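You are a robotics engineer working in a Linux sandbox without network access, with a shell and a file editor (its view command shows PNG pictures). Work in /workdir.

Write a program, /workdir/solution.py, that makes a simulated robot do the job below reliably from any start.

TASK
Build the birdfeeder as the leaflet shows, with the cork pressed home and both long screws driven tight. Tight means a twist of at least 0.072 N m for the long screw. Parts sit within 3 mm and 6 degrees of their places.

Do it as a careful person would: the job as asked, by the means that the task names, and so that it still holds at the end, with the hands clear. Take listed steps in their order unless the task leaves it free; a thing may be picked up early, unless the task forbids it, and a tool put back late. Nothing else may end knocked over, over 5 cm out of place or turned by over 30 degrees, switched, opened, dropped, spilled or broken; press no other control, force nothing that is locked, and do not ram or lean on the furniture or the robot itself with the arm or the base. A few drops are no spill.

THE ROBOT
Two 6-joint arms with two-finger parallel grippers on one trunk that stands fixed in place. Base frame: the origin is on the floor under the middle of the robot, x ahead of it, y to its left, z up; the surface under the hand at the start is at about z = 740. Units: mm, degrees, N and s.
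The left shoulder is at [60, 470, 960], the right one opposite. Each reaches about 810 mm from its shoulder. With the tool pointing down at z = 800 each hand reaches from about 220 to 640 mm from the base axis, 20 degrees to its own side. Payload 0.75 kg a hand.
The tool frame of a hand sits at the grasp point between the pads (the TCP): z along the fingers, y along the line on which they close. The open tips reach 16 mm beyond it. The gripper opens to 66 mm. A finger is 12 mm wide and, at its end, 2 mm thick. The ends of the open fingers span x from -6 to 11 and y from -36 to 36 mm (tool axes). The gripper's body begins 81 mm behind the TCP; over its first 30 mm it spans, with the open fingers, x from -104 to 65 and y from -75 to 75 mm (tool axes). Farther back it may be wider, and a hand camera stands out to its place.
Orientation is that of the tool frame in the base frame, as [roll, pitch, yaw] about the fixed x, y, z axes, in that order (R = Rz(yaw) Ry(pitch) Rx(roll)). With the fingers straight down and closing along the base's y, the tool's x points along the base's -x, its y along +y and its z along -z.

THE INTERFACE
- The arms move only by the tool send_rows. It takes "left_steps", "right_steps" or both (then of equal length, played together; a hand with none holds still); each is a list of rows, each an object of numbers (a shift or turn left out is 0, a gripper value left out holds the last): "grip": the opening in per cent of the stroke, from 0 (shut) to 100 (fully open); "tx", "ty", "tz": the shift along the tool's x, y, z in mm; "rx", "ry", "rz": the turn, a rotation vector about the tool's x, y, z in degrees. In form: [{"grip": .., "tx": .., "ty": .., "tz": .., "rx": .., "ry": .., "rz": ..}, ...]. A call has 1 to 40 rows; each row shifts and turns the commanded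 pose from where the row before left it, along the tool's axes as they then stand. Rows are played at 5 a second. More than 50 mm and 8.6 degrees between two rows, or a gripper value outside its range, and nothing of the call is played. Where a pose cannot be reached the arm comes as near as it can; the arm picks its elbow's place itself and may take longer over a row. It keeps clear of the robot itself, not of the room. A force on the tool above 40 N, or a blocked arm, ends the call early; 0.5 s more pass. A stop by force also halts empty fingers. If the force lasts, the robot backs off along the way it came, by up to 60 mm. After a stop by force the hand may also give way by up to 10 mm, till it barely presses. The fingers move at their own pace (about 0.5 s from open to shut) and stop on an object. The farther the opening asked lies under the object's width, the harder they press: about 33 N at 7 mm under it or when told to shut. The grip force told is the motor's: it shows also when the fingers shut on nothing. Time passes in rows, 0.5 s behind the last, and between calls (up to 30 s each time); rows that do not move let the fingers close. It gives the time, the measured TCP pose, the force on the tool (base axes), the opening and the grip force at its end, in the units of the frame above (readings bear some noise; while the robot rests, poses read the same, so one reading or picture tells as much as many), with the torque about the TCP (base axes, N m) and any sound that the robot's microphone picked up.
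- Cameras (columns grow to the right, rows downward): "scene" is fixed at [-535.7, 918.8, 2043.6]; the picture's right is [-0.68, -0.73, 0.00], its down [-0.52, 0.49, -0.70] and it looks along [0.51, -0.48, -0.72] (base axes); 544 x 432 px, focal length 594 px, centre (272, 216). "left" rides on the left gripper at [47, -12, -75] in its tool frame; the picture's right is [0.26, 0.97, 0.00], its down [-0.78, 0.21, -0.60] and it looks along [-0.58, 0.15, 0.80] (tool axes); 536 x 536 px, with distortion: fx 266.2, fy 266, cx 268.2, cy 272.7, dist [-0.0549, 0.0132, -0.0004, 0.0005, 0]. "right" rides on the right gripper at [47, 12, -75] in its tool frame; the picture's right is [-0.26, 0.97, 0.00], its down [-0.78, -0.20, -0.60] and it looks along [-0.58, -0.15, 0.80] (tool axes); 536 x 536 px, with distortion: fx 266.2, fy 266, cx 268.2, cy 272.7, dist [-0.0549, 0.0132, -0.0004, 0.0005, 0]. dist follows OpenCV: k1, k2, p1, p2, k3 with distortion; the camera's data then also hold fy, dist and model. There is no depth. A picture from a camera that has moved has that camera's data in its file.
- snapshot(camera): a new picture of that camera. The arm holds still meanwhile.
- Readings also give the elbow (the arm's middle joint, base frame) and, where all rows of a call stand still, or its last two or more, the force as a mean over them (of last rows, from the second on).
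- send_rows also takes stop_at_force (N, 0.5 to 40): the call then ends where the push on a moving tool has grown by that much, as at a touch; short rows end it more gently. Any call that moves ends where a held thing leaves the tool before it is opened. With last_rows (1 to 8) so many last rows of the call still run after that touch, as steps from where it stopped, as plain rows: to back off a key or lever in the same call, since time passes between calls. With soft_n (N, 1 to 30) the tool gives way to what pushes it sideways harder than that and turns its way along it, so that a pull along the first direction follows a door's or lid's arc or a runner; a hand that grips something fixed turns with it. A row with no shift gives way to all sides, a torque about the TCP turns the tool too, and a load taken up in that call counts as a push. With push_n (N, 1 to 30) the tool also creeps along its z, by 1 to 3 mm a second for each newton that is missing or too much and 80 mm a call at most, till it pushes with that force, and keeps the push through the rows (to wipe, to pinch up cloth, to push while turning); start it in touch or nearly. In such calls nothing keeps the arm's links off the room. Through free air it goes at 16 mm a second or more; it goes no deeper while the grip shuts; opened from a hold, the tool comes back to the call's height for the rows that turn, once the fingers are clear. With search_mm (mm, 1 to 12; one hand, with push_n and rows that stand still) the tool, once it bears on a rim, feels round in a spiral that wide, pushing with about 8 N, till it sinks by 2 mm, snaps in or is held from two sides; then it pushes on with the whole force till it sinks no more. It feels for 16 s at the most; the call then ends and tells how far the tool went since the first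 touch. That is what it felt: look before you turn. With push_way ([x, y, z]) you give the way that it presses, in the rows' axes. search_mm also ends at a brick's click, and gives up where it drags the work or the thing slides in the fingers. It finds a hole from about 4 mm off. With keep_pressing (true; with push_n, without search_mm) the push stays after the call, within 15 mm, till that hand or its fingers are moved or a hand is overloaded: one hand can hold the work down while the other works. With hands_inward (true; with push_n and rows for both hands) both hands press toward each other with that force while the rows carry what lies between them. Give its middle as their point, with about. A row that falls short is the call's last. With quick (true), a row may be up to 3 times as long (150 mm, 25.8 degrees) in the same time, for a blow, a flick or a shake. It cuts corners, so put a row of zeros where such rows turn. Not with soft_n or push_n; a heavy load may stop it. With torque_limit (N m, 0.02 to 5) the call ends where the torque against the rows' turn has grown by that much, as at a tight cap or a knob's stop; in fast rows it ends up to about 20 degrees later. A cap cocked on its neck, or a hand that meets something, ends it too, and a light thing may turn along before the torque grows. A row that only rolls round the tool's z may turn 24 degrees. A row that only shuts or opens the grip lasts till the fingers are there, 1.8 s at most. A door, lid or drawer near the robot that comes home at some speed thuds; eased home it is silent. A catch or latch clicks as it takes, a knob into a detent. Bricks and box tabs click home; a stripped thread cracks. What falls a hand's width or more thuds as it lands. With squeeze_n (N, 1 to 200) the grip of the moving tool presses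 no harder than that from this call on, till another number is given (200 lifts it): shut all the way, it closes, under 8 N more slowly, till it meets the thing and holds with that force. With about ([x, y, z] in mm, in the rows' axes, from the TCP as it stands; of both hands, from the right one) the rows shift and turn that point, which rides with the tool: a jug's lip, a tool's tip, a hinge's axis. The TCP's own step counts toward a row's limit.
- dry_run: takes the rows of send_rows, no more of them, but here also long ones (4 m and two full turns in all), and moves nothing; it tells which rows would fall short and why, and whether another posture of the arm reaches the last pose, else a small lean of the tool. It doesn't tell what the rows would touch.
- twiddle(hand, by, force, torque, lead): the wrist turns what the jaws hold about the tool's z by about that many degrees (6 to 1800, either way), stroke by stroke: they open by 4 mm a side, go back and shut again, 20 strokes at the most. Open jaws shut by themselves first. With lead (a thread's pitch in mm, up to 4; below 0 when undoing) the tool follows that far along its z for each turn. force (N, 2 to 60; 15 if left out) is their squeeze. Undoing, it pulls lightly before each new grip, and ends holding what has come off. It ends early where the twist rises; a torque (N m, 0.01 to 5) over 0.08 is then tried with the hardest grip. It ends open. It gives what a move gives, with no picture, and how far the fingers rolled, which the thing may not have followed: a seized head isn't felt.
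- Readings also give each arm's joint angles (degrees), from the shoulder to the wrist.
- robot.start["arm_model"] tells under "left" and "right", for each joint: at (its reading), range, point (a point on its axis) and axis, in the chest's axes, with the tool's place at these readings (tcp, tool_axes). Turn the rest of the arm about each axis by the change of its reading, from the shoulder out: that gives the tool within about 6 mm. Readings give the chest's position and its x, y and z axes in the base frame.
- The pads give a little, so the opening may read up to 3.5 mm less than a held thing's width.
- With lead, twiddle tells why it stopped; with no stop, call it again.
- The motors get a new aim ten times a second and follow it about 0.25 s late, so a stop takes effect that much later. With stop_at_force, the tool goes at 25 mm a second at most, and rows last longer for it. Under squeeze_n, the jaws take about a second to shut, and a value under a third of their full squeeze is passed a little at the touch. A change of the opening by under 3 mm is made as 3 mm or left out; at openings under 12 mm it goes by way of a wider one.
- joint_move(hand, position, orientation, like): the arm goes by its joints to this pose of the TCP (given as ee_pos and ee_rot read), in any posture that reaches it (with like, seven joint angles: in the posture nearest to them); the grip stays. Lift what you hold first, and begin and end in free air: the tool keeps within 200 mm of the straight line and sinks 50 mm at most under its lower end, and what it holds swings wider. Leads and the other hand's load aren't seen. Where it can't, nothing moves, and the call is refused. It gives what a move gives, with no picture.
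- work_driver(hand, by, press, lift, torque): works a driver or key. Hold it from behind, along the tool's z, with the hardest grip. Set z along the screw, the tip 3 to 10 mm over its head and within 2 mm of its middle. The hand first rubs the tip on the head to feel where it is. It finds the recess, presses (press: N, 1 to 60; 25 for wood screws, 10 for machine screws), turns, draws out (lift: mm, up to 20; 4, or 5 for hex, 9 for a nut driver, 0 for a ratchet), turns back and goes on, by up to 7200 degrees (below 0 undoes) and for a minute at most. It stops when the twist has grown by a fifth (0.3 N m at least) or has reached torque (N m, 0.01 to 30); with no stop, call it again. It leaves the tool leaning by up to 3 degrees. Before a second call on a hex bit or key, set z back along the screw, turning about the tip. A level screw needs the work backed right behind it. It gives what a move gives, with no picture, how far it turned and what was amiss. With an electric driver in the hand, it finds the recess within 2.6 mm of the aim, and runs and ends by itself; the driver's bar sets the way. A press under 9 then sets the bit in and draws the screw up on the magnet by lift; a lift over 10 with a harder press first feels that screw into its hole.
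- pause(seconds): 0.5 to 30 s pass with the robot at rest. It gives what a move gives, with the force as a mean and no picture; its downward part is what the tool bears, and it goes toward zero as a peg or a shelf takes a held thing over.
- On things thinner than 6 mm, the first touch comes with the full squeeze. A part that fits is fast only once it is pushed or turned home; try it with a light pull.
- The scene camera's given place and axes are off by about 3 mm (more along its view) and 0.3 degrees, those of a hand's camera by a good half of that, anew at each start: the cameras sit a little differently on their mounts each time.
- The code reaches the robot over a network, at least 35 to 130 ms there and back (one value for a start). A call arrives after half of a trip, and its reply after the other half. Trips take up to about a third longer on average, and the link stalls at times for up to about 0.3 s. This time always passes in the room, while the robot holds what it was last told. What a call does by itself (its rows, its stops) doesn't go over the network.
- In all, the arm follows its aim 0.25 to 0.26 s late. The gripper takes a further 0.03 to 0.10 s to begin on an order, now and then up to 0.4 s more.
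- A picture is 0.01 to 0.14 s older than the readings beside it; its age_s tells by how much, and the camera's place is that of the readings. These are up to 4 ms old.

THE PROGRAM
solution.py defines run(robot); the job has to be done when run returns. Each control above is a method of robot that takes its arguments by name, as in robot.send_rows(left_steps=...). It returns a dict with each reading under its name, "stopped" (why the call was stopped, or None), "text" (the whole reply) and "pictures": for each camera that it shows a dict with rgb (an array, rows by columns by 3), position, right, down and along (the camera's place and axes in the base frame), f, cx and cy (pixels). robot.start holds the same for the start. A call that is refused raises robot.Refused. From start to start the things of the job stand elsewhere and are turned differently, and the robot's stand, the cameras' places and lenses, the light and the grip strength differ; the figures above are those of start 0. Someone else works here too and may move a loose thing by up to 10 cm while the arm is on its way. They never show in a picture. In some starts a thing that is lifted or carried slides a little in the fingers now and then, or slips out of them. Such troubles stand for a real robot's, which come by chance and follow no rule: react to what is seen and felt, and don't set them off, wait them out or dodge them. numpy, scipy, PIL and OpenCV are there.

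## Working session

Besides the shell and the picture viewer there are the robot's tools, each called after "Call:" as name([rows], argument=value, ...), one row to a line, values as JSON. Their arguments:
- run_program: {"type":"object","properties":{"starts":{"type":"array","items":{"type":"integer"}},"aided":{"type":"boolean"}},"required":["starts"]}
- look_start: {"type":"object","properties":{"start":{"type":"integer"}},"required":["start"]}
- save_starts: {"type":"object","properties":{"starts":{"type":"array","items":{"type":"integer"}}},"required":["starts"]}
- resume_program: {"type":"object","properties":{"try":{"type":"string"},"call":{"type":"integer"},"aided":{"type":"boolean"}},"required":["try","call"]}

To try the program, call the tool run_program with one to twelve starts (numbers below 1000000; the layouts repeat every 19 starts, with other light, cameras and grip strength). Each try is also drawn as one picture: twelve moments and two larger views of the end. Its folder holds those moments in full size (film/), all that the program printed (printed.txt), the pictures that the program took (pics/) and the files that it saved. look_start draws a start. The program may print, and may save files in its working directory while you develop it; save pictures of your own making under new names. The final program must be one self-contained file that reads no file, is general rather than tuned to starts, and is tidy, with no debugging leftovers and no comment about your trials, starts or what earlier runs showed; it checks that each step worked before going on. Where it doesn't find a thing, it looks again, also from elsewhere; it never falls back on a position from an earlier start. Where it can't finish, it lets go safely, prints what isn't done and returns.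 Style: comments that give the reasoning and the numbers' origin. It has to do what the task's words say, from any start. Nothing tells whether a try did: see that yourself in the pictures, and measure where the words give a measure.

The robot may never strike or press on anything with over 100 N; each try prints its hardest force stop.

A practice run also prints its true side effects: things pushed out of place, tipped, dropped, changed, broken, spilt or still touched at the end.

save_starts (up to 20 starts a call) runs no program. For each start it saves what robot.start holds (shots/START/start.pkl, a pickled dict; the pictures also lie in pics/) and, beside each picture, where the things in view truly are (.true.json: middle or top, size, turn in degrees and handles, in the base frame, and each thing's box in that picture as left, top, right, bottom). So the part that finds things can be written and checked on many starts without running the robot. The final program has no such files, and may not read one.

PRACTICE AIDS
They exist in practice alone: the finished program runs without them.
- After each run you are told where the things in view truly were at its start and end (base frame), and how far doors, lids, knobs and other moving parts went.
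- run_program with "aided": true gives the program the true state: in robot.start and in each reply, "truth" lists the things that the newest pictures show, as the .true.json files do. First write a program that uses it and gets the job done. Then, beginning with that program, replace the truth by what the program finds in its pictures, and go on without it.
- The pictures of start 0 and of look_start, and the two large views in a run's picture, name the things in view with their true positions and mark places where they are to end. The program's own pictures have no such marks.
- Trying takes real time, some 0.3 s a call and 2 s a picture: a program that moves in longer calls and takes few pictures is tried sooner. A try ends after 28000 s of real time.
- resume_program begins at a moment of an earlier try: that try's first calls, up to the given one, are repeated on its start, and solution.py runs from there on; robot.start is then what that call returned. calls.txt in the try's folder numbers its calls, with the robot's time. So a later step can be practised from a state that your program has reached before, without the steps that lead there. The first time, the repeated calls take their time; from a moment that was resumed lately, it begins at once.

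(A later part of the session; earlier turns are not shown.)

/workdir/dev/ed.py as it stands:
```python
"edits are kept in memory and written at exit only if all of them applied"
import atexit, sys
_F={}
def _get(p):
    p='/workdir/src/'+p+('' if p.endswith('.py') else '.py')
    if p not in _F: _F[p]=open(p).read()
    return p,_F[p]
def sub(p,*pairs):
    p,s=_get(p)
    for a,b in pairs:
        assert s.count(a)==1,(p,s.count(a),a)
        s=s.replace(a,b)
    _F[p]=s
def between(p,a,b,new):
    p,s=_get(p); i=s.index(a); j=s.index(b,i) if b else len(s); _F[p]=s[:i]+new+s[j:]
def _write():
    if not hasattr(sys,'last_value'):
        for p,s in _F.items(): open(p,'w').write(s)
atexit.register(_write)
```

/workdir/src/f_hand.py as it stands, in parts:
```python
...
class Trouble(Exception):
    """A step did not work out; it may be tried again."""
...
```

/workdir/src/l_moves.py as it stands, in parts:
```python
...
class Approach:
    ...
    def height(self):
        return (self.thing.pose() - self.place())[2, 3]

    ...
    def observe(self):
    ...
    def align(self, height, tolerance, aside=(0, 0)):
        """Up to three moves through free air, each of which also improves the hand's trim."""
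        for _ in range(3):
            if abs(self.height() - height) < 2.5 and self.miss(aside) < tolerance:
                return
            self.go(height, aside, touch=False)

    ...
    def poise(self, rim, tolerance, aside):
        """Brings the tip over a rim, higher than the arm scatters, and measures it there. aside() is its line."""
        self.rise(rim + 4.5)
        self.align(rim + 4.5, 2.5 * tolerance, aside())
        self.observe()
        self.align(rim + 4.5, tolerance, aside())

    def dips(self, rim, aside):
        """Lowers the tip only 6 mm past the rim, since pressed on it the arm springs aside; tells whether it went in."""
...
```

View /workdir/tmp/a.png

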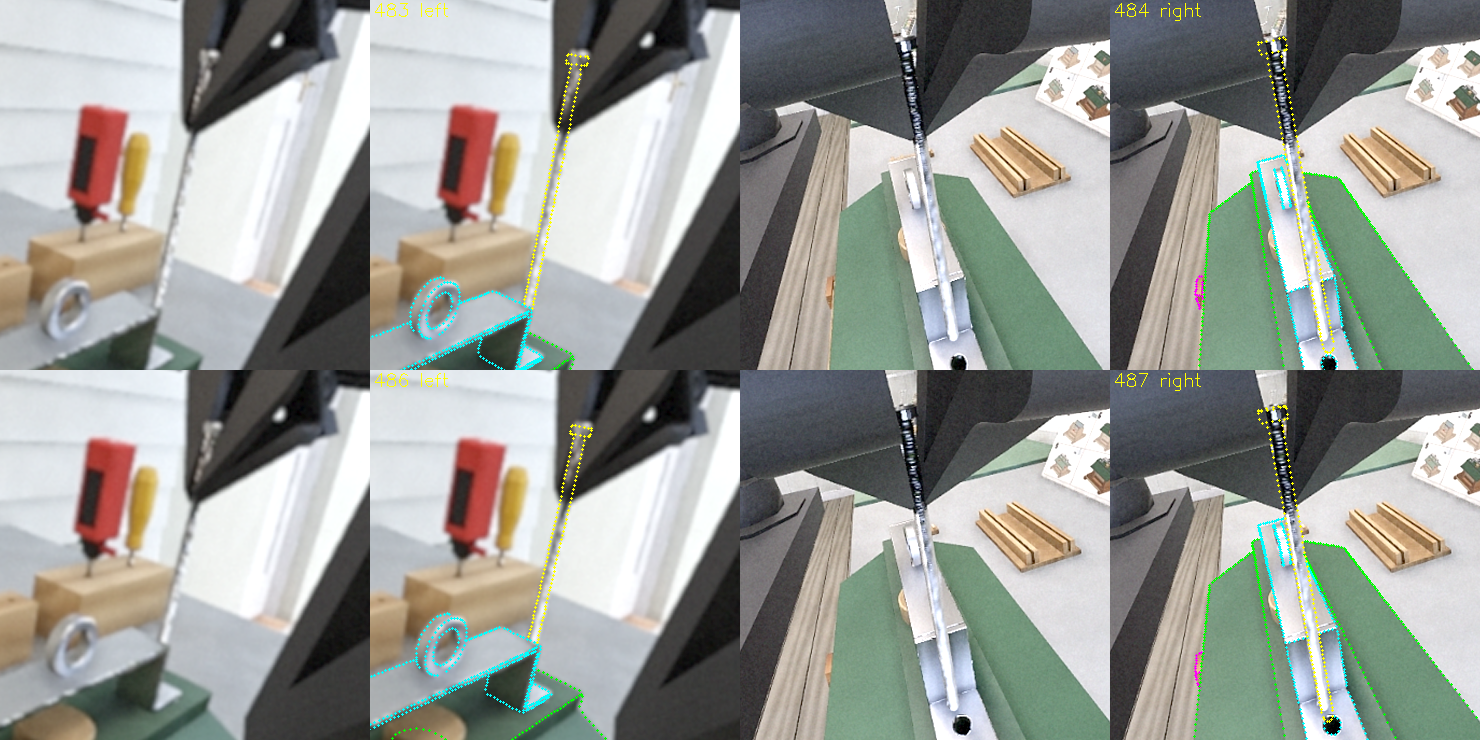

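```bash
cd /workdir && awk '$1>=510 && $1<=620' runs/054_start148/notes.txt | grep -v " see " | cut -c1-120 | head -90; grep -n "GABLE_HEIGHT" src/c_parts.py | head -3
```

```text
510 1188   go 114.40 [-0.52 -3.29 5.38 -0.67 -0.03 -0.14]
511 1190   go 120.08 [-0.81 0.75 -0.64 0.17 -0.01 0.25]
512 1192   go 114.40 [-1.59 -2.76 5.17 -0.55 0.09 -0.09]
514 1196   go 124.90 [-0.37 0.35 -0.37 0.06 0.18 -0.23]
516 1196   off [ 0.6  4.3 124.8  1.8  0.1 -0.2] sd [0.25 0.39 0.37 0.32 0.17 1.72]
517 1201   go 124.90 [ 1.04 -0.26 -0.45 0.12 0.12 0.11]
517 1201   holes [-0.73 0.71] [ 0.29 -0.23]
518 1204   go 114.40 [ 1.53 -2.64 4.83 -0.63 -0.15 -0.01]
519 1206   go 119.53 [ 0.81 -0.38 -0.02 0.  -0.1  0.18]
520 1209   go 114.40 [-1.01 -2.75 4.65 -0.56 0.3  0.19]
522 1213   go 124.90 [-1.56 2.25 -1.93 0.23 0.16 -0.15]
524 1213   off [ 0.  2.4 120.9  0.3 -0.2 -0.2] sd [0.25 0.38 0.41 0.51 0.19 2.39]
525 1217   go 124.90 [ 1.21 0.65 0.82 -0.09 -0.2 -0.04]
525 1217   holes [-0.72 0.7 ] [ 0.28 -0.23]
526 1219   go 114.40 [ 0.31 -1.26 2.47 -0.28 -0.01 0.16]
527 1221   go 117.17 [ 0.57 -0.56 0.09 -0.01 -0.24 0.04]
528 1223   go 114.40 [-0.32 -1.22 2.4 -0.29 -0.  -0.03]
530 1227   go 104.50 [-1.17 -4.56 12.38 -1.16 0.1 -0.38]
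531 1230   go 104.50 [-1.77 -5.36 12.31 -1.42 0.39 -0.24]
532 1233   go 104.50 [-1.69 -5.54 12.26 -1.72 0.49 -0.37]
534 1233   off [ -0.5 -8.9 117.3 -3.9  0.4 -0.4] sd [0.34 1.59 0.36 1.01 0.23 2.49]
535 1239   go 104.50 [-0.63 -6.83 12.77 -1.74 0.39 -0.41]
536 1242   go 104.50 [-0.49 -5.86 12.58 -1.75 0.33 -0.53]
537 1246   go 104.50 [-0.72 -6.02 12.51 -1.86 0.35 -0.72]
538 1250   go 94.00 [-1.5 -9.7 22.9 -3.1 1. -0.5]
539 1253   go 104.50 [-0.91 -7.55 12.59 -2.03 0.42 -0.37]
540 1256   go 104.50 [-1.05 -6.24 12.8 -2.12 0.5 -0.43]
541 1259   go 104.50 [-0.49 -6.72 12.28 -2.11 0.48 -0.23]
543 1259   off [ 0.2 -3.2 117.  -0.6  0.3 -0.3] sd [0.34 1.59 0.4 0.98 0.22 2.59]
544 1264   go 104.50 [-0.7 -4.74 12.33 -1.92 0.38 -0.26]
545 1266   go 104.50 [-0.81 -5.36 12.35 -2.11 0.46 -0.21]
547 1270   go 104.50 [-1.03 -6.36 12.46 -2.22 0.48 -0.3 ]
548 1274   go 94.00 [ -2.6 -11.  22.9 -3.4  1.3 -0.4]
549 1278   go 104.50 [-2.45 -6.61 11.97 -2.01 0.6 -0.46]
550 1281   go 104.50 [-1.79 -6.65 11.88 -2.12 0.54 -0.47]
551 1284   go 104.50 [-1.32 -6.98 11.77 -2.41 0.56 -0.34]
553 1284   off [ -0.8 -2.9 116.6 -0.7  0.7 -0.4] sd [0.33 1.5 0.37 0.92 0.21 2.68]
554 1288   go 104.50 [-1.91 -5.09 11.79 -2.35 0.6 -0.44]
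555 1292   go 104.50 [-0.31 -6.63 11.87 -2.37 0.41 -0.32]
556 1295   go 104.50 [-0.98 -7.26 11.71 -2.14 0.7 -0.22]
557 1299   go 94.00 [-4.4 -9.9 22.3 -3.5 1.5 -0.5]
558 1303   go 104.50 [-3.49 -6.37 11.45 -2.23 0.85 -0.55]
559 1306   go 104.50 [-2.86 -6.08 11.12 -2.2  0.95 -0.19]
561 1310   go 104.50 [-2.75 -6.56 11.16 -2.02 0.95 -0.41]
563 1310   off [ -0.8 -2. 116.1 -0.  0.3 -0.4] sd [0.32 1.51 0.33 0.89 0.21 2.77]
564 1315   go 104.50 [-2.48 -5.88 11.34 -2.03 1.01 -0.29]
565 1318   go 104.50 [-1.92 -6.43 11.33 -2.05 0.84 -0.36]
566 1321   go 104.50 [-1.44 -6.55 11.31 -2.25 0.79 -0.27]
567 1324   go 94.00 [-3.3 -8.4 21.4 -3.1 1.2 -0.8]
568 1329   go 104.50 [-2.83 -4.99 10.84 -2.06 0.84 -0.55]
569 1332   go 104.50 [-2.6 -4.87 10.73 -2.14 0.9 -0.42]
570 1335   go 104.50 [-2.51 -4.25 10.61 -1.95 0.82 -0.46]
572 1335   off [ -1.  -4.3 115.2 -2.4  0.4 -0.4] sd [0.32 1.57 0.35 0.92 0.21 2.86]
573 1339   go 104.50 [-1.62 -5.27 10.35 -2.09 0.7 -0.22]
574 1342   go 104.50 [-1.85 -4.57 10.26 -2.09 0.76 -0.29]
575 1345   go 104.50 [-2.11 -5.34 10.17 -2.21 0.66 -0.43]
576 1349   go 94.00 [-2.8 -8.3 20.6 -3.3 1.3 -0.7]
578 1354   go 104.50 [-1.97 -5.72 9.91 -1.52 0.53 -0.32]
579 1357   go 104.50 [-1.83 -5.91 9.9 -1.62 0.53 -0.21]
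580 1360   go 104.50 [-2.88 -6.36 9.83 -1.72 0.61 -0.38]
582 1360   off [ -0.8 -2.4 114.4  0.  -0.  -0.5] sd [0.32 1.55 0.46 0.93 0.21 2.94]
583 1364   go 104.50 [-1.98 -4.77 9.38 -1.63 0.49 -0.54]
584 1367   go 104.50 [-1.34 -6.03 9.31 -1.84 0.51 -0.52]
585 1370   go 104.50 [-1.9 -7.48 9.46 -1.91 0.56 -0.2 ]
586 1374   go 94.00 [-1.87 -9.48 19.71 -2.98 0.99 -0.16]
587 1378   go 104.50 [ 1.77 -6.6  9.06 -1.75 0.37 -0.07]
588 1381   go 104.50 [ 0.16 -5.59 8.95 -1.83 0.49 -0.11]
589 1384   go 104.50 [ 1.34 -5.23 8.84 -1.85 0.26 -0.19]
591 1384   off [ -1.5 -3.2 111.2 -1.3  2.2 -0.2] sd [0.39 1.98 0.55 1.33 0.27 3.37]
592 1388   go 104.50 [-0.61 -3.06 6.18 -1.4  0.46 -0.27]
593 1391   go 104.50 [-1.85 -4.2  6.09 -1.5  0.53 -0.34]
595 1394   go 104.50 [-0.45 -3.84 6.26 -1.7  0.43 -0.17]
596 1398   go 94.00 [-2.85 -6.99 16.41 -2.74 1.16 -0.44]
597 1402   go 104.50 [-1.29 -3.35 5.68 -1.36 0.22 -0.56]
598 1405   go 104.50 [-1.42 -3.95 5.64 -1.46 0.62 0.1 ]
599 1407   go 104.50 [-2.49 -4.35 5.67 -1.62 0.37 -0.4 ]
601 1407   off [ -2.4 -5.4 110.4 -2.6  0.7 -0.4] sd [0.35 1.76 0.41 1.16 0.24 3.45]
602 1413   go 104.50 [-1.58 -2.22 5.14 -1.27 0.4  0.01]
603 1415   go 104.50 [-3.02 -3.36 5.05 -1.36 0.48 -0.07]
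604 1418   go 104.50 [-2.81 -3.2  4.96 -1.37 0.43 -0.19]
605 1421   go 94.00 [-3.88 -7.14 15.49 -2.54 0.97 -0.53]
606 1425   go 104.50 [-2.45 -3.56 4.92 -1.25 0.71 -0.08]
607 1428   go 104.50 [-2.53 -3.81 4.83 -1.17 0.59 -0.23]
608 1431   go 104.50 [-2.05 -3.5  4.74 -1.17 0.65 -0.2 ]
610 1431   off [ -1.5 -6.5 109.3 -3.  0.8 -0.2] sd [0.36 1.82 0.45 1.13 0.24 3.52]
612 1438   go 104.50 [-1.53 -4.4  4.58 -0.98 0.33 -0.62]
613 1440   go 104.50 [-1.26 -5.5  4.54 -1.35 0.42 -0.26]
614 1442   go 104.50 [-1.76 -4.68 4.38 -1.24 0.54 -0.42]
615 1446   go 94.00 [-3.15 -8.07 14.84 -2.5  1.02 -0.57]
616 1448 TROUBLE the screw the screw does not go in
11:GABLE_HEIGHT = 100.0
12:RIDGE = FLOOR + GABLE_HEIGHT + 18.2   # the top of the roof's ridge board
```

```bash
cd /workdir && cat > tmp/e.py <<'EOF'
exec(open('dev/ed.py').read())
sub('l_moves.py', ('''        self.align(rim + 4.5, 2.5 * tolerance, aside())
        self.observe()
''', '''        self.align(rim + 4.5, 2.5 * tolerance, aside())
        if self.height() > rim + 12:
            raise Trouble(f'the {self.thing.kind.name} is held up on its way')
        self.observe()
'''))
EOF
python tmp/e.py && cp -r src bak/src_055; cat solution.py; cat tmp/cfg.json
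```

```text
import sys
sys.path.insert(0,'/workdir/dev')
from harness import run
{"troubles":8}
```

Call:
run_program(starts=[153,154,155,156,157,158,159,160,161,162,163,164], aided=true)

```text
start 153: the program ran to its end; ended at 1233 s after 515 calls; force stops 0; side effects: none; picture: runs/055_start153/film.png
truly, at the start (base frame, mm): feeder base middle [467.0, 62.0, 754.0], turned 90.0 degrees; seed wedge middle [246.0, 108.0, 756.0], turned -82.0 degrees; feeder gable middle [495.0, 433.0, 790.0], turned -121.0 degrees; clear pane middle [460.0, 265.0, 782.0], turned -90.0 degrees; feeder perch middle [261.0, 302.0, 746.0], turned -89.0 degrees; feeder gable middle [364.0, 489.0, 790.0], turned -107.0 degrees; clear pane middle [520.0, 265.0, 782.0], turned -90.0 degrees; feeder perch middle [390.0, 338.0, 746.0], turned -88.0 degrees; green feeder roof middle [312.0, -206.0, 761.0], turned -90.0 degrees; feeder hanger middle [444.0, -233.0, 771.0], turned -96.0 degrees; filler cork middle [489.0, -102.0, 752.0], turned 147.0 degrees; long screw middle [530.0, -160.0, 812.0], turned -90.0 degrees; long screw middle [530.0, -210.0, 812.0], turned -90.0 degrees; electric cross screwdriver middle [529.0, -332.0, 899.0], turned -90.0 degrees
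truly, at the end (base frame, mm): feeder base middle [344.0, -161.0, 754.0], turned 89.0 degrees; seed wedge middle [343.0, -160.0, 772.0], turned 89.0 degrees; feeder gable middle [345.0, -85.0, 806.0], turned -91.0 degrees; feeder perch middle [249.0, -158.0, 756.0], turned -91.0 degrees; feeder gable middle [342.0, -236.0, 806.0], turned 89.0 degrees; clear pane middle [308.0, -160.0, 812.0], turned -91.0 degrees; feeder perch middle [438.0, -162.0, 756.0], turned 89.0 degrees; green feeder roof middle [343.0, -160.0, 853.0], turned -91.0 degrees; feeder hanger middle [344.0, -160.0, 905.0], turned -91.0 degrees; filler cork middle [343.0, -160.0, 874.0], turned 116.0 degrees; long screw middle [342.0, -236.0, 815.0], turned 166.0 degrees; long screw middle [345.0, -86.0, 815.0], turned -130.0 degrees; electric cross screwdriver middle [528.0, -332.0, 899.0], turned -90.0 degrees; cross screwdriver middle [530.0, -416.0, 841.0], turned -90.0 degrees; way bar (green end pushed in: it drives in; red: o middle [524.0, -332.0, 848.0], slid to 5.0 (shut -5.0, open 5.0); electric cross screwdriver shaft middle [530.0, -333.0, 795.0], turned to -4756.2 degrees (shut 0.0, open 360.0)
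truly, parts that move: electric cross screwdriver shaft turns from 0 (shut) to 360 (open) degrees: 0 at the start, -4756.2 to 0 on the way, -4756.2 at the end; way bar (green end pushed in: it drives in; red: o slides from -5 (shut) to 5 (open) mm: 5 at the start, 5 to 5 on the way, 5 at the end
The birdfeeder is built.
calls 515 sim 1233 real 1366 cpu 110 MB 401

start 154: the program ran to its end; ended at 1401 s after 567 calls; force stops 0; side effects: none; picture: runs/055_start154/film.png
truly, at the start (base frame, mm): feeder base middle [532.0, 33.0, 754.0], turned -82.0 degrees; seed wedge middle [254.0, -25.0, 756.0], turned -67.0 degrees; feeder gable middle [478.0, 474.0, 790.0], turned -70.0 degrees; clear pane middle [460.0, 265.0, 782.0], turned -90.0 degrees; feeder perch middle [246.0, 269.0, 746.0], turned -81.0 degrees; feeder gable middle [337.0, 467.0, 790.0], turned -120.0 degrees; clear pane middle [520.0, 265.0, 782.0], turned -90.0 degrees; feeder perch middle [349.0, 290.0, 756.0], turned -90.0 degrees; green feeder roof middle [308.0, -235.0, 761.0], turned -86.0 degrees; feeder hanger middle [467.0, -261.0, 771.0], turned -95.0 degrees; filler cork middle [592.0, -157.0, 752.0], turned -120.0 degrees; long screw middle [530.0, -160.0, 812.0], turned -90.0 degrees; long screw middle [530.0, -210.0, 812.0], turned -90.0 degrees; electric cross screwdriver middle [529.0, -332.0, 899.0], turned -90.0 degrees; way bar (green end pushed in: it drives in; red: o middle [524.0, -332.0, 848.0], slid to 5.0 (shut -5.0, open 5.0); cross screwdriver middle [530.0, -416.0, 841.0], turned -90.0 degrees
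truly, at the end (base frame, mm): feeder base middle [340.0, -157.0, 754.0], turned -91.0 degrees; seed wedge middle [339.0, -157.0, 772.0], turned -91.0 degrees; feeder gable middle [340.0, -82.0, 806.0], turned -91.0 degrees; feeder perch middle [245.0, -156.0, 756.0], turned -91.0 degrees; feeder gable middle [338.0, -232.0, 806.0], turned 89.0 degrees; clear pane middle [304.0, -156.0, 812.0], turned -91.0 degrees; feeder perch middle [434.0, -157.0, 756.0], turned -91.0 degrees; green feeder roof middle [339.0, -157.0, 853.0], turned -90.0 degrees; feeder hanger middle [340.0, -157.0, 905.0], turned 89.0 degrees; filler cork middle [339.0, -157.0, 874.0], turned -120.0 degrees; long screw middle [340.0, -82.0, 815.0], turned -159.0 degrees; long screw middle [339.0, -232.0, 815.0], turned -55.0 degrees; electric cross screwdriver middle [527.0, -332.0, 899.0], turned -90.0 degrees; cross screwdriver middle [530.0, -416.0, 841.0], turned -90.0 degrees; electric cross screwdriver shaft middle [530.0, -332.0, 795.0], turned to -8315.2 degrees (shut 0.0, open 360.0)
truly, parts that move: way bar (green end pushed in: it drives in; red: o slides from -5 (shut) to 5 (open) mm: 5 at the start, 5 to 5 on the way, 5 at the end; electric cross screwdriver shaft turns from 0 (shut) to 360 (open) degrees: 0 at the start, -8315.2 to 0 on the way, -8315.2 at the end
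The birdfeeder is built.
calls 567 sim 1401 real 1466 cpu 129 MB 384

start 155: the program ran to its end; ended at 1427 s after 584 calls; force stops 0; side effects: none; picture: runs/055_start155/film.png
truly, at the start (base frame, mm): feeder base middle [498.0, -21.0, 754.0], turned -175.0 degrees; seed wedge middle [408.0, 261.0, 756.0], turned -102.0 degrees; feeder gable middle [512.0, 352.0, 790.0], turned -63.0 degrees; clear pane middle [460.0, 215.0, 782.0], turned -90.0 degrees; feeder perch middle [239.0, 136.0, 746.0], turned -105.0 degrees; feeder gable middle [392.0, 377.0, 790.0], turned -83.0 degrees; clear pane middle [520.0, 215.0, 782.0], turned -90.0 degrees; feeder perch middle [349.0, 240.0, 756.0], turned -90.0 degrees; green feeder roof middle [367.0, -282.0, 761.0], turned -108.0 degrees; feeder hanger middle [671.0, -225.0, 771.0], turned -89.0 degrees; filler cork middle [258.0, -112.0, 752.0], turned -75.0 degrees; long screw middle [530.0, -210.0, 812.0], turned -90.0 degrees; long screw middle [530.0, -260.0, 812.0], turned -90.0 degrees; electric cross screwdriver middle [529.0, -383.0, 899.0], turned -90.0 degrees
truly, at the end (base frame, mm): feeder base middle [338.0, -165.0, 754.0], turned -92.0 degrees; seed wedge middle [338.0, -164.0, 772.0], turned 87.0 degrees; feeder gable middle [341.0, -89.0, 806.0], turned -92.0 degrees; feeder perch middle [244.0, -160.0, 756.0], turned -92.0 degrees; feeder gable middle [335.0, -239.0, 806.0], turned 87.0 degrees; clear pane middle [302.0, -162.0, 812.0], turned -93.0 degrees; feeder perch middle [432.0, -168.0, 756.0], turned -92.0 degrees; green feeder roof middle [338.0, -164.0, 853.0], turned 87.0 degrees; feeder hanger middle [338.0, -164.0, 905.0], turned -93.0 degrees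; filler cork middle [338.0, -164.0, 874.0], turned -78.0 degrees; long screw middle [341.0, -90.0, 815.0], turned 129.0 degrees; long screw middle [335.0, -240.0, 815.0], turned -103.0 degrees; electric cross screwdriver middle [527.0, -382.0, 899.0], turned -90.0 degrees; cross screwdriver middle [530.0, -466.0, 841.0], turned -90.0 degrees; way bar (green end pushed in: it drives in; red: o middle [523.0, -383.0, 848.0], slid to 5.0 (shut -5.0, open 5.0); electric cross screwdriver shaft middle [530.0, -383.0, 795.0], turned to -4827.5 degrees (shut 0.0, open 360.0)
truly, parts that move: way bar (green end pushed in: it drives in; red: o slides from -5 (shut) to 5 (open) mm: 5 at the start, 5 to 5 on the way, 5 at the end; electric cross screwdriver shaft turns from 0 (shut) to 360 (open) degrees: 0 at the start, -4827.5 to 0 on the way, -4827.5 at the end
The birdfeeder is built.
calls 584 sim 1426 real 1545 cpu 147 MB 373

start 156: the program ran to its end; ended at 1291 s after 519 calls; force stops 0; side effects: none; picture: runs/055_start156/film.png
truly, at the start (base frame, mm): feeder base middle [511.0, 14.0, 754.0], turned 29.0 degrees; seed wedge middle [309.0, 90.0, 756.0], turned -73.0 degrees; feeder gable middle [456.0, 488.0, 790.0], turned -81.0 degrees; clear pane middle [510.0, 265.0, 782.0], turned -90.0 degrees; feeder perch middle [341.0, 290.0, 756.0], turned -90.0 degrees; feeder gable middle [335.0, 442.0, 790.0], turned -61.0 degrees; clear pane middle [570.0, 265.0, 782.0], turned -90.0 degrees; feeder perch middle [463.0, 290.0, 746.0], turned -88.0 degrees; green feeder roof middle [340.0, -278.0, 761.0], turned -92.0 degrees; feeder hanger middle [465.0, -258.0, 771.0], turned -96.0 degrees; filler cork middle [322.0, -8.0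, 752.0], turned -100.0 degrees; long screw middle [580.0, -160.0, 812.0], turned -90.0 degrees; long screw middle [580.0, -210.0, 812.0], turned -90.0 degrees; electric cross screwdriver middle [579.0, -333.0, 899.0], turned -90.0 degrees; electric cross screwdriver shaft middle [580.0, -333.0, 795.0], turned to 0.0 degrees (shut 0.0, open 360.0); cross screwdriver middle [580.0, -416.0, 841.0], turned -90.0 degrees
truly, at the end (base frame, mm): feeder base middle [335.0, -163.0, 754.0], turned 89.0 degrees; seed wedge middle [334.0, -162.0, 772.0], turned -91.0 degrees; feeder gable middle [336.0, -87.0, 806.0], turned -91.0 degrees; feeder perch middle [240.0, -160.0, 756.0], turned -91.0 degrees; feeder gable middle [333.0, -237.0, 806.0], turned 89.0 degrees; clear pane middle [299.0, -161.0, 812.0], turned -91.0 degrees; feeder perch middle [429.0, -164.0, 756.0], turned -91.0 degrees; green feeder roof middle [335.0, -162.0, 853.0], turned -91.0 degrees; feeder hanger middle [335.0, -162.0, 905.0], turned -91.0 degrees; filler cork middle [335.0, -162.0, 874.0], turned -101.0 degrees; long screw middle [336.0, -88.0, 815.0], turned -132.0 degrees; long screw middle [333.0, -238.0, 815.0], turned -132.0 degrees; cross screwdriver middle [580.0, -416.0, 841.0], turned -90.0 degrees; electric cross screwdriver middle [579.0, -331.0, 899.0], turned -90.0 degrees
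truly, parts that move: electric cross screwdriver shaft turns from 0 (shut) to 360 (open) degrees: 0 at the start, -4669.1 to 0 on the way, -4669.1 at the end; way bar (green end pushed in: it drives in; red: o slides from -5 (shut) to 5 (open) mm: 5 at the start, 5 to 5 on the way, 5 at the end
The birdfeeder is built.
calls 519 sim 1291 real 1415 cpu 126 MB 385

start 157: the program ran to its end; ended at 1296 s after 547 calls; force stops 0; side effects: none; picture: runs/055_start157/film.png
truly, at the start (base frame, mm): feeder base middle [443.0, 48.0, 754.0], turned -79.0 degrees; seed wedge middle [255.0, 87.0, 756.0], turned -109.0 degrees; feeder gable middle [473.0, 521.0, 790.0], turned -72.0 degrees; clear pane middle [460.0, 315.0, 782.0], turned -90.0 degrees; feeder perch middle [244.0, 328.0, 746.0], turned -78.0 degrees; feeder gable middle [309.0, 494.0, 790.0], turned -82.0 degrees; clear pane middle [520.0, 315.0, 782.0], turned -90.0 degrees; feeder perch middle [349.0, 340.0, 756.0], turned -90.0 degrees; green feeder roof middle [305.0, -219.0, 761.0], turned -92.0 degrees; feeder hanger middle [428.0, -191.0, 771.0], turned -85.0 degrees; filler cork middle [403.0, 250.0, 752.0], turned -101.0 degrees; long screw middle [530.0, -110.0, 812.0], turned -90.0 degrees; long screw middle [530.0, -160.0, 812.0], turned -90.0 degrees; electric cross screwdriver middle [529.0, -282.0, 899.0], turned -90.0 degrees; way bar (green end pushed in: it drives in; red: o middle [524.0, -282.0, 848.0], slid to 5.0 (shut -5.0, open 5.0); electric cross screwdriver shaft middle [530.0, -282.0, 795.0], turned to 0.0 degrees (shut 0.0, open 360.0)
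truly, at the end (base frame, mm): feeder base middle [337.0, -164.0, 754.0], turned -91.0 degrees; seed wedge middle [337.0, -163.0, 772.0], turned -91.0 degrees; feeder gable middle [339.0, -89.0, 806.0], turned -91.0 degrees; feeder perch middle [243.0, -161.0, 756.0], turned -91.0 degrees; feeder gable middle [336.0, -239.0, 806.0], turned 89.0 degrees; clear pane middle [301.0, -162.0, 812.0], turned -91.0 degrees; feeder perch middle [431.0, -165.0, 756.0], turned -91.0 degrees; green feeder roof middle [338.0, -163.0, 853.0], turned -91.0 degrees; feeder hanger middle [338.0, -164.0, 905.0], turned -91.0 degrees; filler cork middle [338.0, -163.0, 874.0], turned -102.0 degrees; long screw middle [339.0, -89.0, 815.0], turned -162.0 degrees; long screw middle [335.0, -239.0, 815.0], turned -145.0 degrees; cross screwdriver middle [530.0, -366.0, 841.0], turned -90.0 degrees; electric cross screwdriver middle [528.0, -281.0, 899.0], turned -91.0 degrees; way bar (green end pushed in: it drives in; red: o middle [524.0, -282.0, 848.0], slid to 5.0 (shut -5.0, open 5.0); electric cross screwdriver shaft middle [530.0, -282.0, 795.0], turned to -4978.4 degrees (shut 0.0, open 360.0)
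truly, parts that move: way bar (green end pushed in: it drives in; red: o slides from -5 (shut) to 5 (open) mm: 5 at the start, 5 to 5 on the way, 5 at the end; electric cross screwdriver shaft turns from 0 (shut) to 360 (open) degrees: 0 at the start, -4978.4 to 0 on the way, -4978.4 at the end
The birdfeeder is built.
calls 547 sim 1296 real 1373 cpu 121 MB 402

start 158: the program ran to its end; ended at 1203 s after 516 calls; force stops 0; side effects: none; picture: runs/055_start158/film.png
truly, at the start (base frame, mm): feeder base middle [438.0, -23.0, 754.0], turned -90.0 degrees; seed wedge middle [247.0, 4.0, 756.0], turned -106.0 degrees; feeder gable middle [499.0, 350.0, 790.0], turned -83.0 degrees; clear pane middle [460.0, 215.0, 782.0], turned -90.0 degrees; feeder perch middle [394.0, 224.0, 746.0], turned -95.0 degrees; feeder gable middle [273.0, 407.0, 790.0], turned -118.0 degrees; clear pane middle [520.0, 215.0, 782.0], turned -90.0 degrees; feeder perch middle [349.0, 240.0, 756.0], turned -90.0 degrees; green feeder roof middle [333.0, -361.0, 761.0], turned -113.0 degrees; feeder hanger middle [708.0, -209.0, 771.0], turned 23.0 degrees; filler cork middle [390.0, -194.0, 752.0], turned 177.0 degrees; long screw middle [530.0, -210.0, 812.0], turned -90.0 degrees; long screw middle [530.0, -260.0, 812.0], turned -90.0 degrees; electric cross screwdriver middle [529.0, -383.0, 899.0], turned -90.0 degrees; leaflet middle [675.0, 122.0, 873.0], turned -86.0 degrees; cross screwdriver middle [530.0, -466.0, 841.0], turned -90.0 degrees
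truly, at the end (base frame, mm): feeder base middle [339.0, -168.0, 754.0], turned -92.0 degrees; seed wedge middle [339.0, -168.0, 772.0], turned -92.0 degrees; feeder gable middle [341.0, -93.0, 806.0], turned -92.0 degrees; feeder perch middle [245.0, -164.0, 756.0], turned -92.0 degrees; feeder gable middle [337.0, -242.0, 806.0], turned 88.0 degrees; clear pane middle [303.0, -166.0, 812.0], turned -92.0 degrees; feeder perch middle [434.0, -170.0, 756.0], turned -92.0 degrees; green feeder roof middle [339.0, -167.0, 853.0], turned -92.0 degrees; feeder hanger middle [340.0, -167.0, 905.0], turned 88.0 degrees; filler cork middle [339.0, -167.0, 874.0], turned 174.0 degrees; long screw middle [337.0, -243.0, 815.0], turned -131.0 degrees; long screw middle [341.0, -93.0, 815.0], turned -102.0 degrees; electric cross screwdriver middle [529.0, -383.0, 899.0], turned -91.0 degrees; cross screwdriver middle [530.0, -466.0, 841.0], turned -90.0 degrees; way bar (green end pushed in: it drives in; red: o middle [524.0, -383.0, 848.0], slid to 5.0 (shut -5.0, open 5.0); electric cross screwdriver shaft middle [529.0, -383.0, 795.0], turned to -4608.7 degrees (shut 0.0, open 360.0)
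truly, parts that move: way bar (green end pushed in: it drives in; red: o slides from -5 (shut) to 5 (open) mm: 5 at the start, 5 to 5 on the way, 5 at the end; electric cross screwdriver shaft turns from 0 (shut) to 360 (open) degrees: 0 at the start, -4608.7 to 0 on the way, -4608.7 at the end
The birdfeeder is built.
calls 516 sim 1202 real 1353 cpu 113 MB 387

start 159: the program ran to its end; ended at 934 s after 401 calls; force stops 0; side effects: none; picture: runs/055_start159/film.png
truly, at the start (base frame, mm): feeder base middle [487.0, 21.0, 754.0], turned -146.0 degrees; seed wedge middle [263.0, 14.0, 756.0], turned -86.0 degrees; feeder gable middle [554.0, 413.0, 790.0], turned -104.0 degrees; clear pane middle [460.0, 265.0, 782.0], turned -90.0 degrees; feeder perch middle [258.0, 306.0, 746.0], turned -93.0 degrees; feeder gable middle [449.0, 487.0, 790.0], turned -106.0 degrees; clear pane middle [520.0, 265.0, 782.0], turned -90.0 degrees; feeder perch middle [414.0, 294.0, 746.0], turned -87.0 degrees; green feeder roof middle [340.0, -299.0, 761.0], turned -89.0 degrees; feeder hanger middle [463.0, -308.0, 771.0], turned -93.0 degrees; filler cork middle [631.0, -182.0, 752.0], turned -16.0 degrees; long screw middle [530.0, -160.0, 812.0], turned -90.0 degrees; long screw middle [530.0, -210.0, 812.0], turned -90.0 degrees; electric cross screwdriver middle [529.0, -333.0, 899.0], turned -90.0 degrees; way bar (green end pushed in: it drives in; red: o middle [524.0, -333.0, 848.0], slid to 5.0 (shut -5.0, open 5.0); electric cross screwdriver shaft middle [530.0, -333.0, 795.0], turned to 0.0 degrees (shut 0.0, open 360.0)
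truly, at the end (base frame, mm): feeder base middle [345.0, 24.0, 754.0], turned -91.0 degrees; feeder gable middle [347.0, 99.0, 806.0], turned -91.0 degrees; feeder perch middle [252.0, 25.0, 756.0], turned -91.0 degrees; feeder perch middle [439.0, 22.0, 756.0], turned -91.0 degrees; green feeder roof middle [345.0, 24.0, 853.0], turned -91.0 degrees; feeder hanger middle [463.0, -308.0, 771.0], turned -93.0 degrees; filler cork middle [703.0, -114.0, 752.0], turned -2.0 degrees; long screw middle [530.0, -160.0, 812.0], turned -90.0 degrees; long screw middle [530.0, -210.0, 812.0], turned -90.0 degrees; electric cross screwdriver middle [529.0, -333.0, 899.0], turned -90.0 degrees; way bar (green end pushed in: it drives in; red: o middle [524.0, -333.0, 848.0], slid to 5.0 (shut -5.0, open 5.0); cross screwdriver middle [530.0, -416.0, 841.0], turned -90.0 degrees; leaflet middle [756.0, 214.0, 873.0], turned -92.0 degrees
truly, parts that move: way bar (green end pushed in: it drives in; red: o slides from -5 (shut) to 5 (open) mm: 5 at the start, 5 to 5 on the way, 5 at the end; electric cross screwdriver shaft turns from 0 (shut) to 360 (open) degrees: 0 at the start, 0 to 0 on the way, 0 at the end
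the cork: it is out of reach
the cork: it is out of reach
the cork: it is out of reach
the cork: the cork is lost
the cork: it is out of reach
the cork: it is out of reach
the cork: it is out of reach
the cork: it is out of reach
stopped by cfg
calls 401 sim 934 real 1002 cpu 98 MB 385

start 160: the program ran to its end; ended at 1398 s after 573 calls; force stops 0; side effects: none; picture: runs/055_start160/film.png
truly, at the start (base frame, mm): feeder base middle [548.0, 91.0, 754.0], turned -87.0 degrees; seed wedge middle [275.0, 27.0, 756.0], turned -173.0 degrees; feeder gable middle [616.0, 467.0, 790.0], turned -72.0 degrees; clear pane middle [460.0, 315.0, 782.0], turned -90.0 degrees; feeder perch middle [271.0, 221.0, 746.0], turned -68.0 degrees; feeder gable middle [387.0, 509.0, 790.0], turned -127.0 degrees; clear pane middle [520.0, 315.0, 782.0], turned -90.0 degrees; feeder perch middle [383.0, 309.0, 746.0], turned -100.0 degrees; green feeder roof middle [345.0, -216.0, 761.0], turned -86.0 degrees; feeder hanger middle [528.0, -61.0, 771.0], turned 6.0 degrees; filler cork middle [384.0, -5.0, 752.0], turned -96.0 degrees; long screw middle [530.0, -110.0, 812.0], turned -90.0 degrees; long screw middle [530.0, -160.0, 812.0], turned -90.0 degrees; electric cross screwdriver middle [529.0, -282.0, 899.0], turned -90.0 degrees; cross screwdriver middle [530.0, -366.0, 841.0], turned -90.0 degrees
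truly, at the end (base frame, mm): feeder base middle [348.0, -154.0, 754.0], turned -90.0 degrees; seed wedge middle [348.0, -153.0, 772.0], turned -90.0 degrees; feeder gable middle [348.0, -78.0, 806.0], turned -90.0 degrees; feeder perch middle [442.0, -153.0, 756.0], turned -90.0 degrees; feeder gable middle [348.0, -229.0, 806.0], turned 91.0 degrees; clear pane middle [311.0, -154.0, 812.0], turned -90.0 degrees; feeder perch middle [254.0, -153.0, 756.0], turned -90.0 degrees; green feeder roof middle [348.0, -154.0, 853.0], turned -90.0 degrees; feeder hanger middle [347.0, -154.0, 905.0], turned 90.0 degrees; filler cork middle [348.0, -154.0, 874.0], turned -99.0 degrees; long screw middle [348.0, -229.0, 815.0], turned 113.0 degrees; long screw middle [348.0, -79.0, 815.0], turned -161.0 degrees; cross screwdriver middle [530.0, -366.0, 841.0], turned -90.0 degrees; electric cross screwdriver middle [528.0, -280.0, 899.0], turned -90.0 degrees; way bar (green end pushed in: it drives in; red: o middle [524.0, -281.0, 848.0], slid to 5.0 (shut -5.0, open 5.0); electric cross screwdriver shaft middle [530.0, -282.0, 795.0], turned to -8448.6 degrees (shut 0.0, open 360.0)
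truly, parts that move: way bar (green end pushed in: it drives in; red: o slides from -5 (shut) to 5 (open) mm: 5 at the start, 5 to 5 on the way, 5 at the end; electric cross screwdriver shaft turns from 0 (shut) to 360 (open) degrees: 0 at the start, -8448.6 to 0 on the way, -8448.6 at the end
The birdfeeder is built.
calls 573 sim 1398 real 1556 cpu 131 MB 387

start 161: the program ran to its end; ended at 1586 s after 635 calls; force stops 0; side effects: none; picture: runs/055_start161/film.png
truly, at the start (base frame, mm): feeder base middle [366.0, -57.0, 754.0], turned -94.0 degrees; seed wedge middle [198.0, 43.0, 756.0], turned -91.0 degrees; feeder gable middle [414.0, 361.0, 790.0], turned -69.0 degrees; clear pane middle [410.0, 215.0, 782.0], turned -90.0 degrees; feeder perch middle [188.0, 228.0, 746.0], turned -92.0 degrees; feeder gable middle [259.0, 395.0, 790.0], turned -65.0 degrees; clear pane middle [470.0, 215.0, 782.0], turned -90.0 degrees; feeder perch middle [324.0, 230.0, 746.0], turned -92.0 degrees; green feeder roof middle [251.0, -312.0, 761.0], turned -89.0 degrees; feeder hanger middle [408.0, -365.0, 771.0], turned -74.0 degrees; filler cork middle [418.0, -236.0, 752.0], turned -179.0 degrees; long screw middle [480.0, -210.0, 812.0], turned -90.0 degrees; long screw middle [480.0, -260.0, 812.0], turned -90.0 degrees; electric cross screwdriver middle [479.0, -383.0, 899.0], turned -90.0 degrees; electric cross screwdriver shaft middle [480.0, -383.0, 795.0], turned to 0.0 degrees (shut 0.0, open 360.0); cross screwdriver middle [480.0, -466.0, 841.0], turned -90.0 degrees
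truly, at the end (base frame, mm): feeder base middle [348.0, -163.0, 754.0], turned -94.0 degrees; feeder gable middle [354.0, -88.0, 806.0], turned -94.0 degrees; feeder perch middle [254.0, -155.0, 756.0], turned 86.0 degrees; feeder gable middle [342.0, -237.0, 806.0], turned 85.0 degrees; feeder perch middle [442.0, -169.0, 756.0], turned 86.0 degrees; green feeder roof middle [349.0, -162.0, 853.0], turned -95.0 degrees; feeder hanger middle [350.0, -162.0, 905.0], turned 85.0 degrees; filler cork middle [349.0, -162.0, 874.0], turned 176.0 degrees; long screw middle [342.0, -238.0, 815.0], turned 125.0 degrees; electric cross screwdriver middle [478.0, -382.0, 899.0], turned -90.0 degrees; cross screwdriver middle [480.0, -466.0, 841.0], turned -90.0 degrees; way bar (green end pushed in: it drives in; red: o middle [474.0, -382.0, 848.0], slid to 5.0 (shut -5.0, open 5.0); electric cross screwdriver shaft middle [480.0, -382.0, 795.0], turned to -31774.0 degrees (shut 0.0, open 360.0)
truly, parts that move: electric cross screwdriver shaft turns from 0 (shut) to 360 (open) degrees: 0 at the start, -31774 to 0 on the way, -31774 at the end; way bar (green end pushed in: it drives in; red: o slides from -5 (shut) to 5 (open) mm: 5 at the start, 5 to 5 on the way, 5 at the end
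the perch: the fingers do not get to the perch
Stopped: gave up on driving a screw. Not done: driving the screws.
calls 635 sim 1586 real 1793 cpu 161 MB 386

start 162: the program ran to its end; ended at 1519 s after 628 calls; force stops 0; side effects: none; picture: runs/055_start162/film.png
truly, at the start (base frame, mm): feeder base middle [477.0, 77.0, 754.0], turned 103.0 degrees; seed wedge middle [286.0, 160.0, 756.0], turned -95.0 degrees; feeder gable middle [541.0, 487.0, 790.0], turned -107.0 degrees; clear pane middle [460.0, 315.0, 782.0], turned -90.0 degrees; feeder perch middle [254.0, 378.0, 746.0], turned -105.0 degrees; feeder gable middle [423.0, 447.0, 790.0], turned -86.0 degrees; clear pane middle [520.0, 315.0, 782.0], turned -90.0 degrees; feeder perch middle [349.0, 340.0, 756.0], turned -90.0 degrees; green feeder roof middle [300.0, -227.0, 761.0], turned -96.0 degrees; feeder hanger middle [461.0, -195.0, 771.0], turned -98.0 degrees; filler cork middle [288.0, -9.0, 752.0], turned -72.0 degrees; long screw middle [530.0, -110.0, 812.0], turned -90.0 degrees; long screw middle [530.0, -160.0, 812.0], turned -90.0 degrees; electric cross screwdriver middle [529.0, -283.0, 899.0], turned -90.0 degrees; way bar (green end pushed in: it drives in; red: o middle [524.0, -283.0, 848.0], slid to 5.0 (shut -5.0, open 5.0); electric cross screwdriver shaft middle [530.0, -283.0, 795.0], turned to 0.0 degrees (shut 0.0, open 360.0)
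truly, at the end (base frame, mm): feeder base middle [342.0, -157.0, 754.0], turned 90.0 degrees; seed wedge middle [341.0, -156.0, 772.0], turned -90.0 degrees; feeder gable middle [343.0, -82.0, 806.0], turned -90.0 degrees; feeder perch middle [247.0, -156.0, 756.0], turned -90.0 degrees; feeder gable middle [341.0, -232.0, 806.0], turned 90.0 degrees; clear pane middle [306.0, -156.0, 812.0], turned -91.0 degrees; feeder perch middle [436.0, -157.0, 756.0], turned -90.0 degrees; green feeder roof middle [342.0, -156.0, 853.0], turned -91.0 degrees; feeder hanger middle [342.0, -156.0, 905.0], turned -91.0 degrees; filler cork middle [342.0, -156.0, 874.0], turned -74.0 degrees; long screw middle [341.0, -232.0, 815.0], turned -130.0 degrees; long screw middle [342.0, -82.0, 815.0], turned -124.0 degrees; cross screwdriver middle [530.0, -366.0, 841.0], turned -90.0 degrees; electric cross screwdriver middle [529.0, -280.0, 899.0], turned -90.0 degrees; way bar (green end pushed in: it drives in; red: o middle [524.0, -281.0, 848.0], slid to 5.0 (shut -5.0, open 5.0); electric cross screwdriver shaft middle [529.0, -282.0, 795.0], turned to -9343.1 degrees (shut 0.0, open 360.0)
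truly, parts that move: way bar (green end pushed in: it drives in; red: o slides from -5 (shut) to 5 (open) mm: 5 at the start, 5 to 5 on the way, 5 at the end; electric cross screwdriver shaft turns from 0 (shut) to 360 (open) degrees: 0 at the start, -9343.1 to 0 on the way, -9343.1 at the end
the screw: the screw does not go in
The birdfeeder is built.
calls 628 sim 1519 real 1758 cpu 147 MB 386

start 163: the program ran to its end; ended at 1305 s after 531 calls; force stops 0; side effects: none; picture: runs/055_start163/film.png
truly, at the start (base frame, mm): feeder base middle [470.0, -36.0, 754.0], turned -95.0 degrees; seed wedge middle [270.0, -22.0, 756.0], turned -121.0 degrees; feeder gable middle [457.0, 403.0, 790.0], turned -81.0 degrees; clear pane middle [460.0, 215.0, 782.0], turned -90.0 degrees; feeder perch middle [257.0, 184.0, 746.0], turned -83.0 degrees; feeder gable middle [317.0, 401.0, 790.0], turned -65.0 degrees; clear pane middle [520.0, 215.0, 782.0], turned -90.0 degrees; feeder perch middle [400.0, 238.0, 746.0], turned -87.0 degrees; green feeder roof middle [387.0, -292.0, 761.0], turned -99.0 degrees; feeder hanger middle [637.0, -126.0, 771.0], turned 76.0 degrees; filler cork middle [262.0, -120.0, 752.0], turned -20.0 degrees; long screw middle [530.0, -210.0, 812.0], turned -90.0 degrees; long screw middle [530.0, -260.0, 812.0], turned -90.0 degrees; electric cross screwdriver middle [529.0, -383.0, 899.0], turned -90.0 degrees; cross screwdriver middle [530.0, -466.0, 841.0], turned -90.0 degrees
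truly, at the end (base frame, mm): feeder base middle [335.0, -161.0, 754.0], turned -91.0 degrees; seed wedge middle [334.0, -160.0, 772.0], turned 89.0 degrees; feeder gable middle [336.0, -86.0, 806.0], turned -91.0 degrees; feeder perch middle [429.0, -162.0, 756.0], turned -91.0 degrees; feeder gable middle [333.0, -236.0, 806.0], turned 89.0 degrees; clear pane middle [299.0, -160.0, 812.0], turned -91.0 degrees; feeder perch middle [240.0, -159.0, 756.0], turned -91.0 degrees; green feeder roof middle [334.0, -161.0, 853.0], turned -91.0 degrees; feeder hanger middle [335.0, -160.0, 905.0], turned 89.0 degrees; filler cork middle [334.0, -161.0, 874.0], turned -21.0 degrees; long screw middle [336.0, -86.0, 815.0], turned -132.0 degrees; long screw middle [333.0, -236.0, 815.0], turned -102.0 degrees; electric cross screwdriver middle [527.0, -383.0, 899.0], turned -90.0 degrees; cross screwdriver middle [530.0, -466.0, 841.0], turned -90.0 degrees; way bar (green end pushed in: it drives in; red: o middle [523.0, -383.0, 848.0], slid to 5.0 (shut -5.0, open 5.0); electric cross screwdriver shaft middle [530.0, -383.0, 795.0], turned to -4747.1 degrees (shut 0.0, open 360.0)
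truly, parts that move: way bar (green end pushed in: it drives in; red: o slides from -5 (shut) to 5 (open) mm: 5 at the start, 5 to 5 on the way, 5 at the end; electric cross screwdriver shaft turns from 0 (shut) to 360 (open) degrees: 0 at the start, -4747.1 to 0 on the way, -4747.1 at the end
The birdfeeder is built.
calls 531 sim 1305 real 1468 cpu 153 MB 374

start 164: the program ran to its end; ended at 1341 s after 548 calls; force stops 0; side effects: none; picture: runs/055_start164/film.png
truly, at the start (base frame, mm): feeder base middle [390.0, -54.0, 754.0], turned 6.0 degrees; seed wedge middle [208.0, 50.0, 756.0], turned -88.0 degrees; feeder gable middle [468.0, 411.0, 790.0], turned -69.0 degrees; clear pane middle [410.0, 215.0, 782.0], turned -90.0 degrees; feeder perch middle [336.0, 221.0, 746.0], turned -93.0 degrees; feeder gable middle [340.0, 433.0, 790.0], turned -107.0 degrees; clear pane middle [470.0, 215.0, 782.0], turned -90.0 degrees; feeder perch middle [299.0, 240.0, 756.0], turned -90.0 degrees; green feeder roof middle [276.0, -347.0, 761.0], turned -109.0 degrees; feeder hanger middle [641.0, -254.0, 771.0], turned 92.0 degrees; filler cork middle [231.0, -81.0, 752.0], turned -57.0 degrees; long screw middle [480.0, -210.0, 812.0], turned -90.0 degrees; long screw middle [480.0, -260.0, 812.0], turned -90.0 degrees; electric cross screwdriver middle [479.0, -383.0, 899.0], turned -90.0 degrees; way bar (green end pushed in: it drives in; red: o middle [474.0, -383.0, 848.0], slid to 5.0 (shut -5.0, open 5.0); cross screwdriver middle [480.0, -466.0, 841.0], turned -90.0 degrees
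truly, at the end (base frame, mm): feeder base middle [348.0, -165.0, 754.0], turned 82.0 degrees; seed wedge middle [348.0, -164.0, 772.0], turned -99.0 degrees; feeder gable middle [359.0, -90.0, 806.0], turned -98.0 degrees; feeder perch middle [255.0, -150.0, 756.0], turned -98.0 degrees; feeder gable middle [337.0, -239.0, 806.0], turned 82.0 degrees; clear pane middle [312.0, -159.0, 812.0], turned -98.0 degrees; feeder perch middle [442.0, -177.0, 756.0], turned -98.0 degrees; green feeder roof middle [349.0, -164.0, 853.0], turned -98.0 degrees; feeder hanger middle [349.0, -164.0, 905.0], turned 82.0 degrees; filler cork middle [349.0, -164.0, 874.0], turned -65.0 degrees; long screw middle [359.0, -90.0, 815.0], turned -132.0 degrees; long screw middle [337.0, -239.0, 815.0], turned -137.0 degrees; electric cross screwdriver middle [479.0, -383.0, 899.0], turned -91.0 degrees; cross screwdriver middle [480.0, -466.0, 841.0], turned -90.0 degrees; way bar (green end pushed in: it drives in; red: o middle [474.0, -383.0, 848.0], slid to 5.0 (shut -5.0, open 5.0); electric cross screwdriver shaft middle [480.0, -383.0, 795.0], turned to -4761.4 degrees (shut 0.0, open 360.0)
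truly, parts that move: way bar (green end pushed in: it drives in; red: o slides from -5 (shut) to 5 (open) mm: 5 at the start, 5 to 5 on the way, 5 at the end; electric cross screwdriver shaft turns from 0 (shut) to 360 (open) degrees: 0 at the start, -4761.4 to 0 on the way, -4761.4 at the end
The birdfeeder is built.
calls 548 sim 1341 real 1379 cpu 161 MB 373
```

```bash
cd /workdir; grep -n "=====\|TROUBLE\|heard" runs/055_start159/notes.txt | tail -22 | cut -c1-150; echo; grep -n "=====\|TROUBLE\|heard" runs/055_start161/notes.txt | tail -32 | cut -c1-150
```

```text
147:158  401 ===== the gable
173:187  474 ===== the pane
211:218  544 ===== the pane
249:248  611 ===== the roof
286:279  681 ===== the cork
291:285  696 ===== the cork
294:291  708 TROUBLE the cork it is out of reach
295:291  708 ===== the cork
297:297  724 TROUBLE the cork it is out of reach
298:297  724 ===== the cork
300:306  740 TROUBLE the cork it is out of reach
301:306  740 ===== the cork
308:361  848 TROUBLE the cork the cork is lost
309:361  848 ===== the cork
311:372  871 TROUBLE the cork it is out of reach
312:372  871 ===== the cork
314:380  892 TROUBLE the cork it is out of reach
315:380  892 ===== the cork
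317:389  912 TROUBLE the cork it is out of reach
318:389  912 ===== the cork
320:401  934 TROUBLE the cork it is out of reach
321:401  934 ===== the cork

18: 34   98 ===== the base
32: 45  158 ===== the base
59: 70  206 ===== the base
74: 86  248 ===== the perch
106:114  310 ===== the perch
117:126  356 TROUBLE the perch the fingers do not get to the perch
118:128  360 ===== the perch
154:171  460 ===== the gable
181:198  520 ===== the gable
207:229  607 ===== the pane
245:260  680 ===== the pane
283:291  751 ===== the roof
319:315  811 ===== the cork
348:338  869 ===== pressing the cork
360:348  900 heard snap
368:354  913 ===== the hanger
417:390 1004 ===== the screw
462:422 1090 ===== the screw
500:446 1148 ===== pushing the feeder
525:460 1194 ===== driving a screw
553:478 1244 heard click
555:479 1246 ===== driving a screw
585:497 1290 ===== driving a screw
615:513 1323 ===== driving a screw
641:525 1346 ===== driving a screw
664:534 1362 ===== driving a screw
692:548 1390 ===== driving a screw
722:564 1428 ===== driving a screw
751:579 1459 ===== driving a screw
777:591 1484 ===== driving a screw
807:607 1516 ===== driving a screw
832:618 1539 ===== putting the driver away
```

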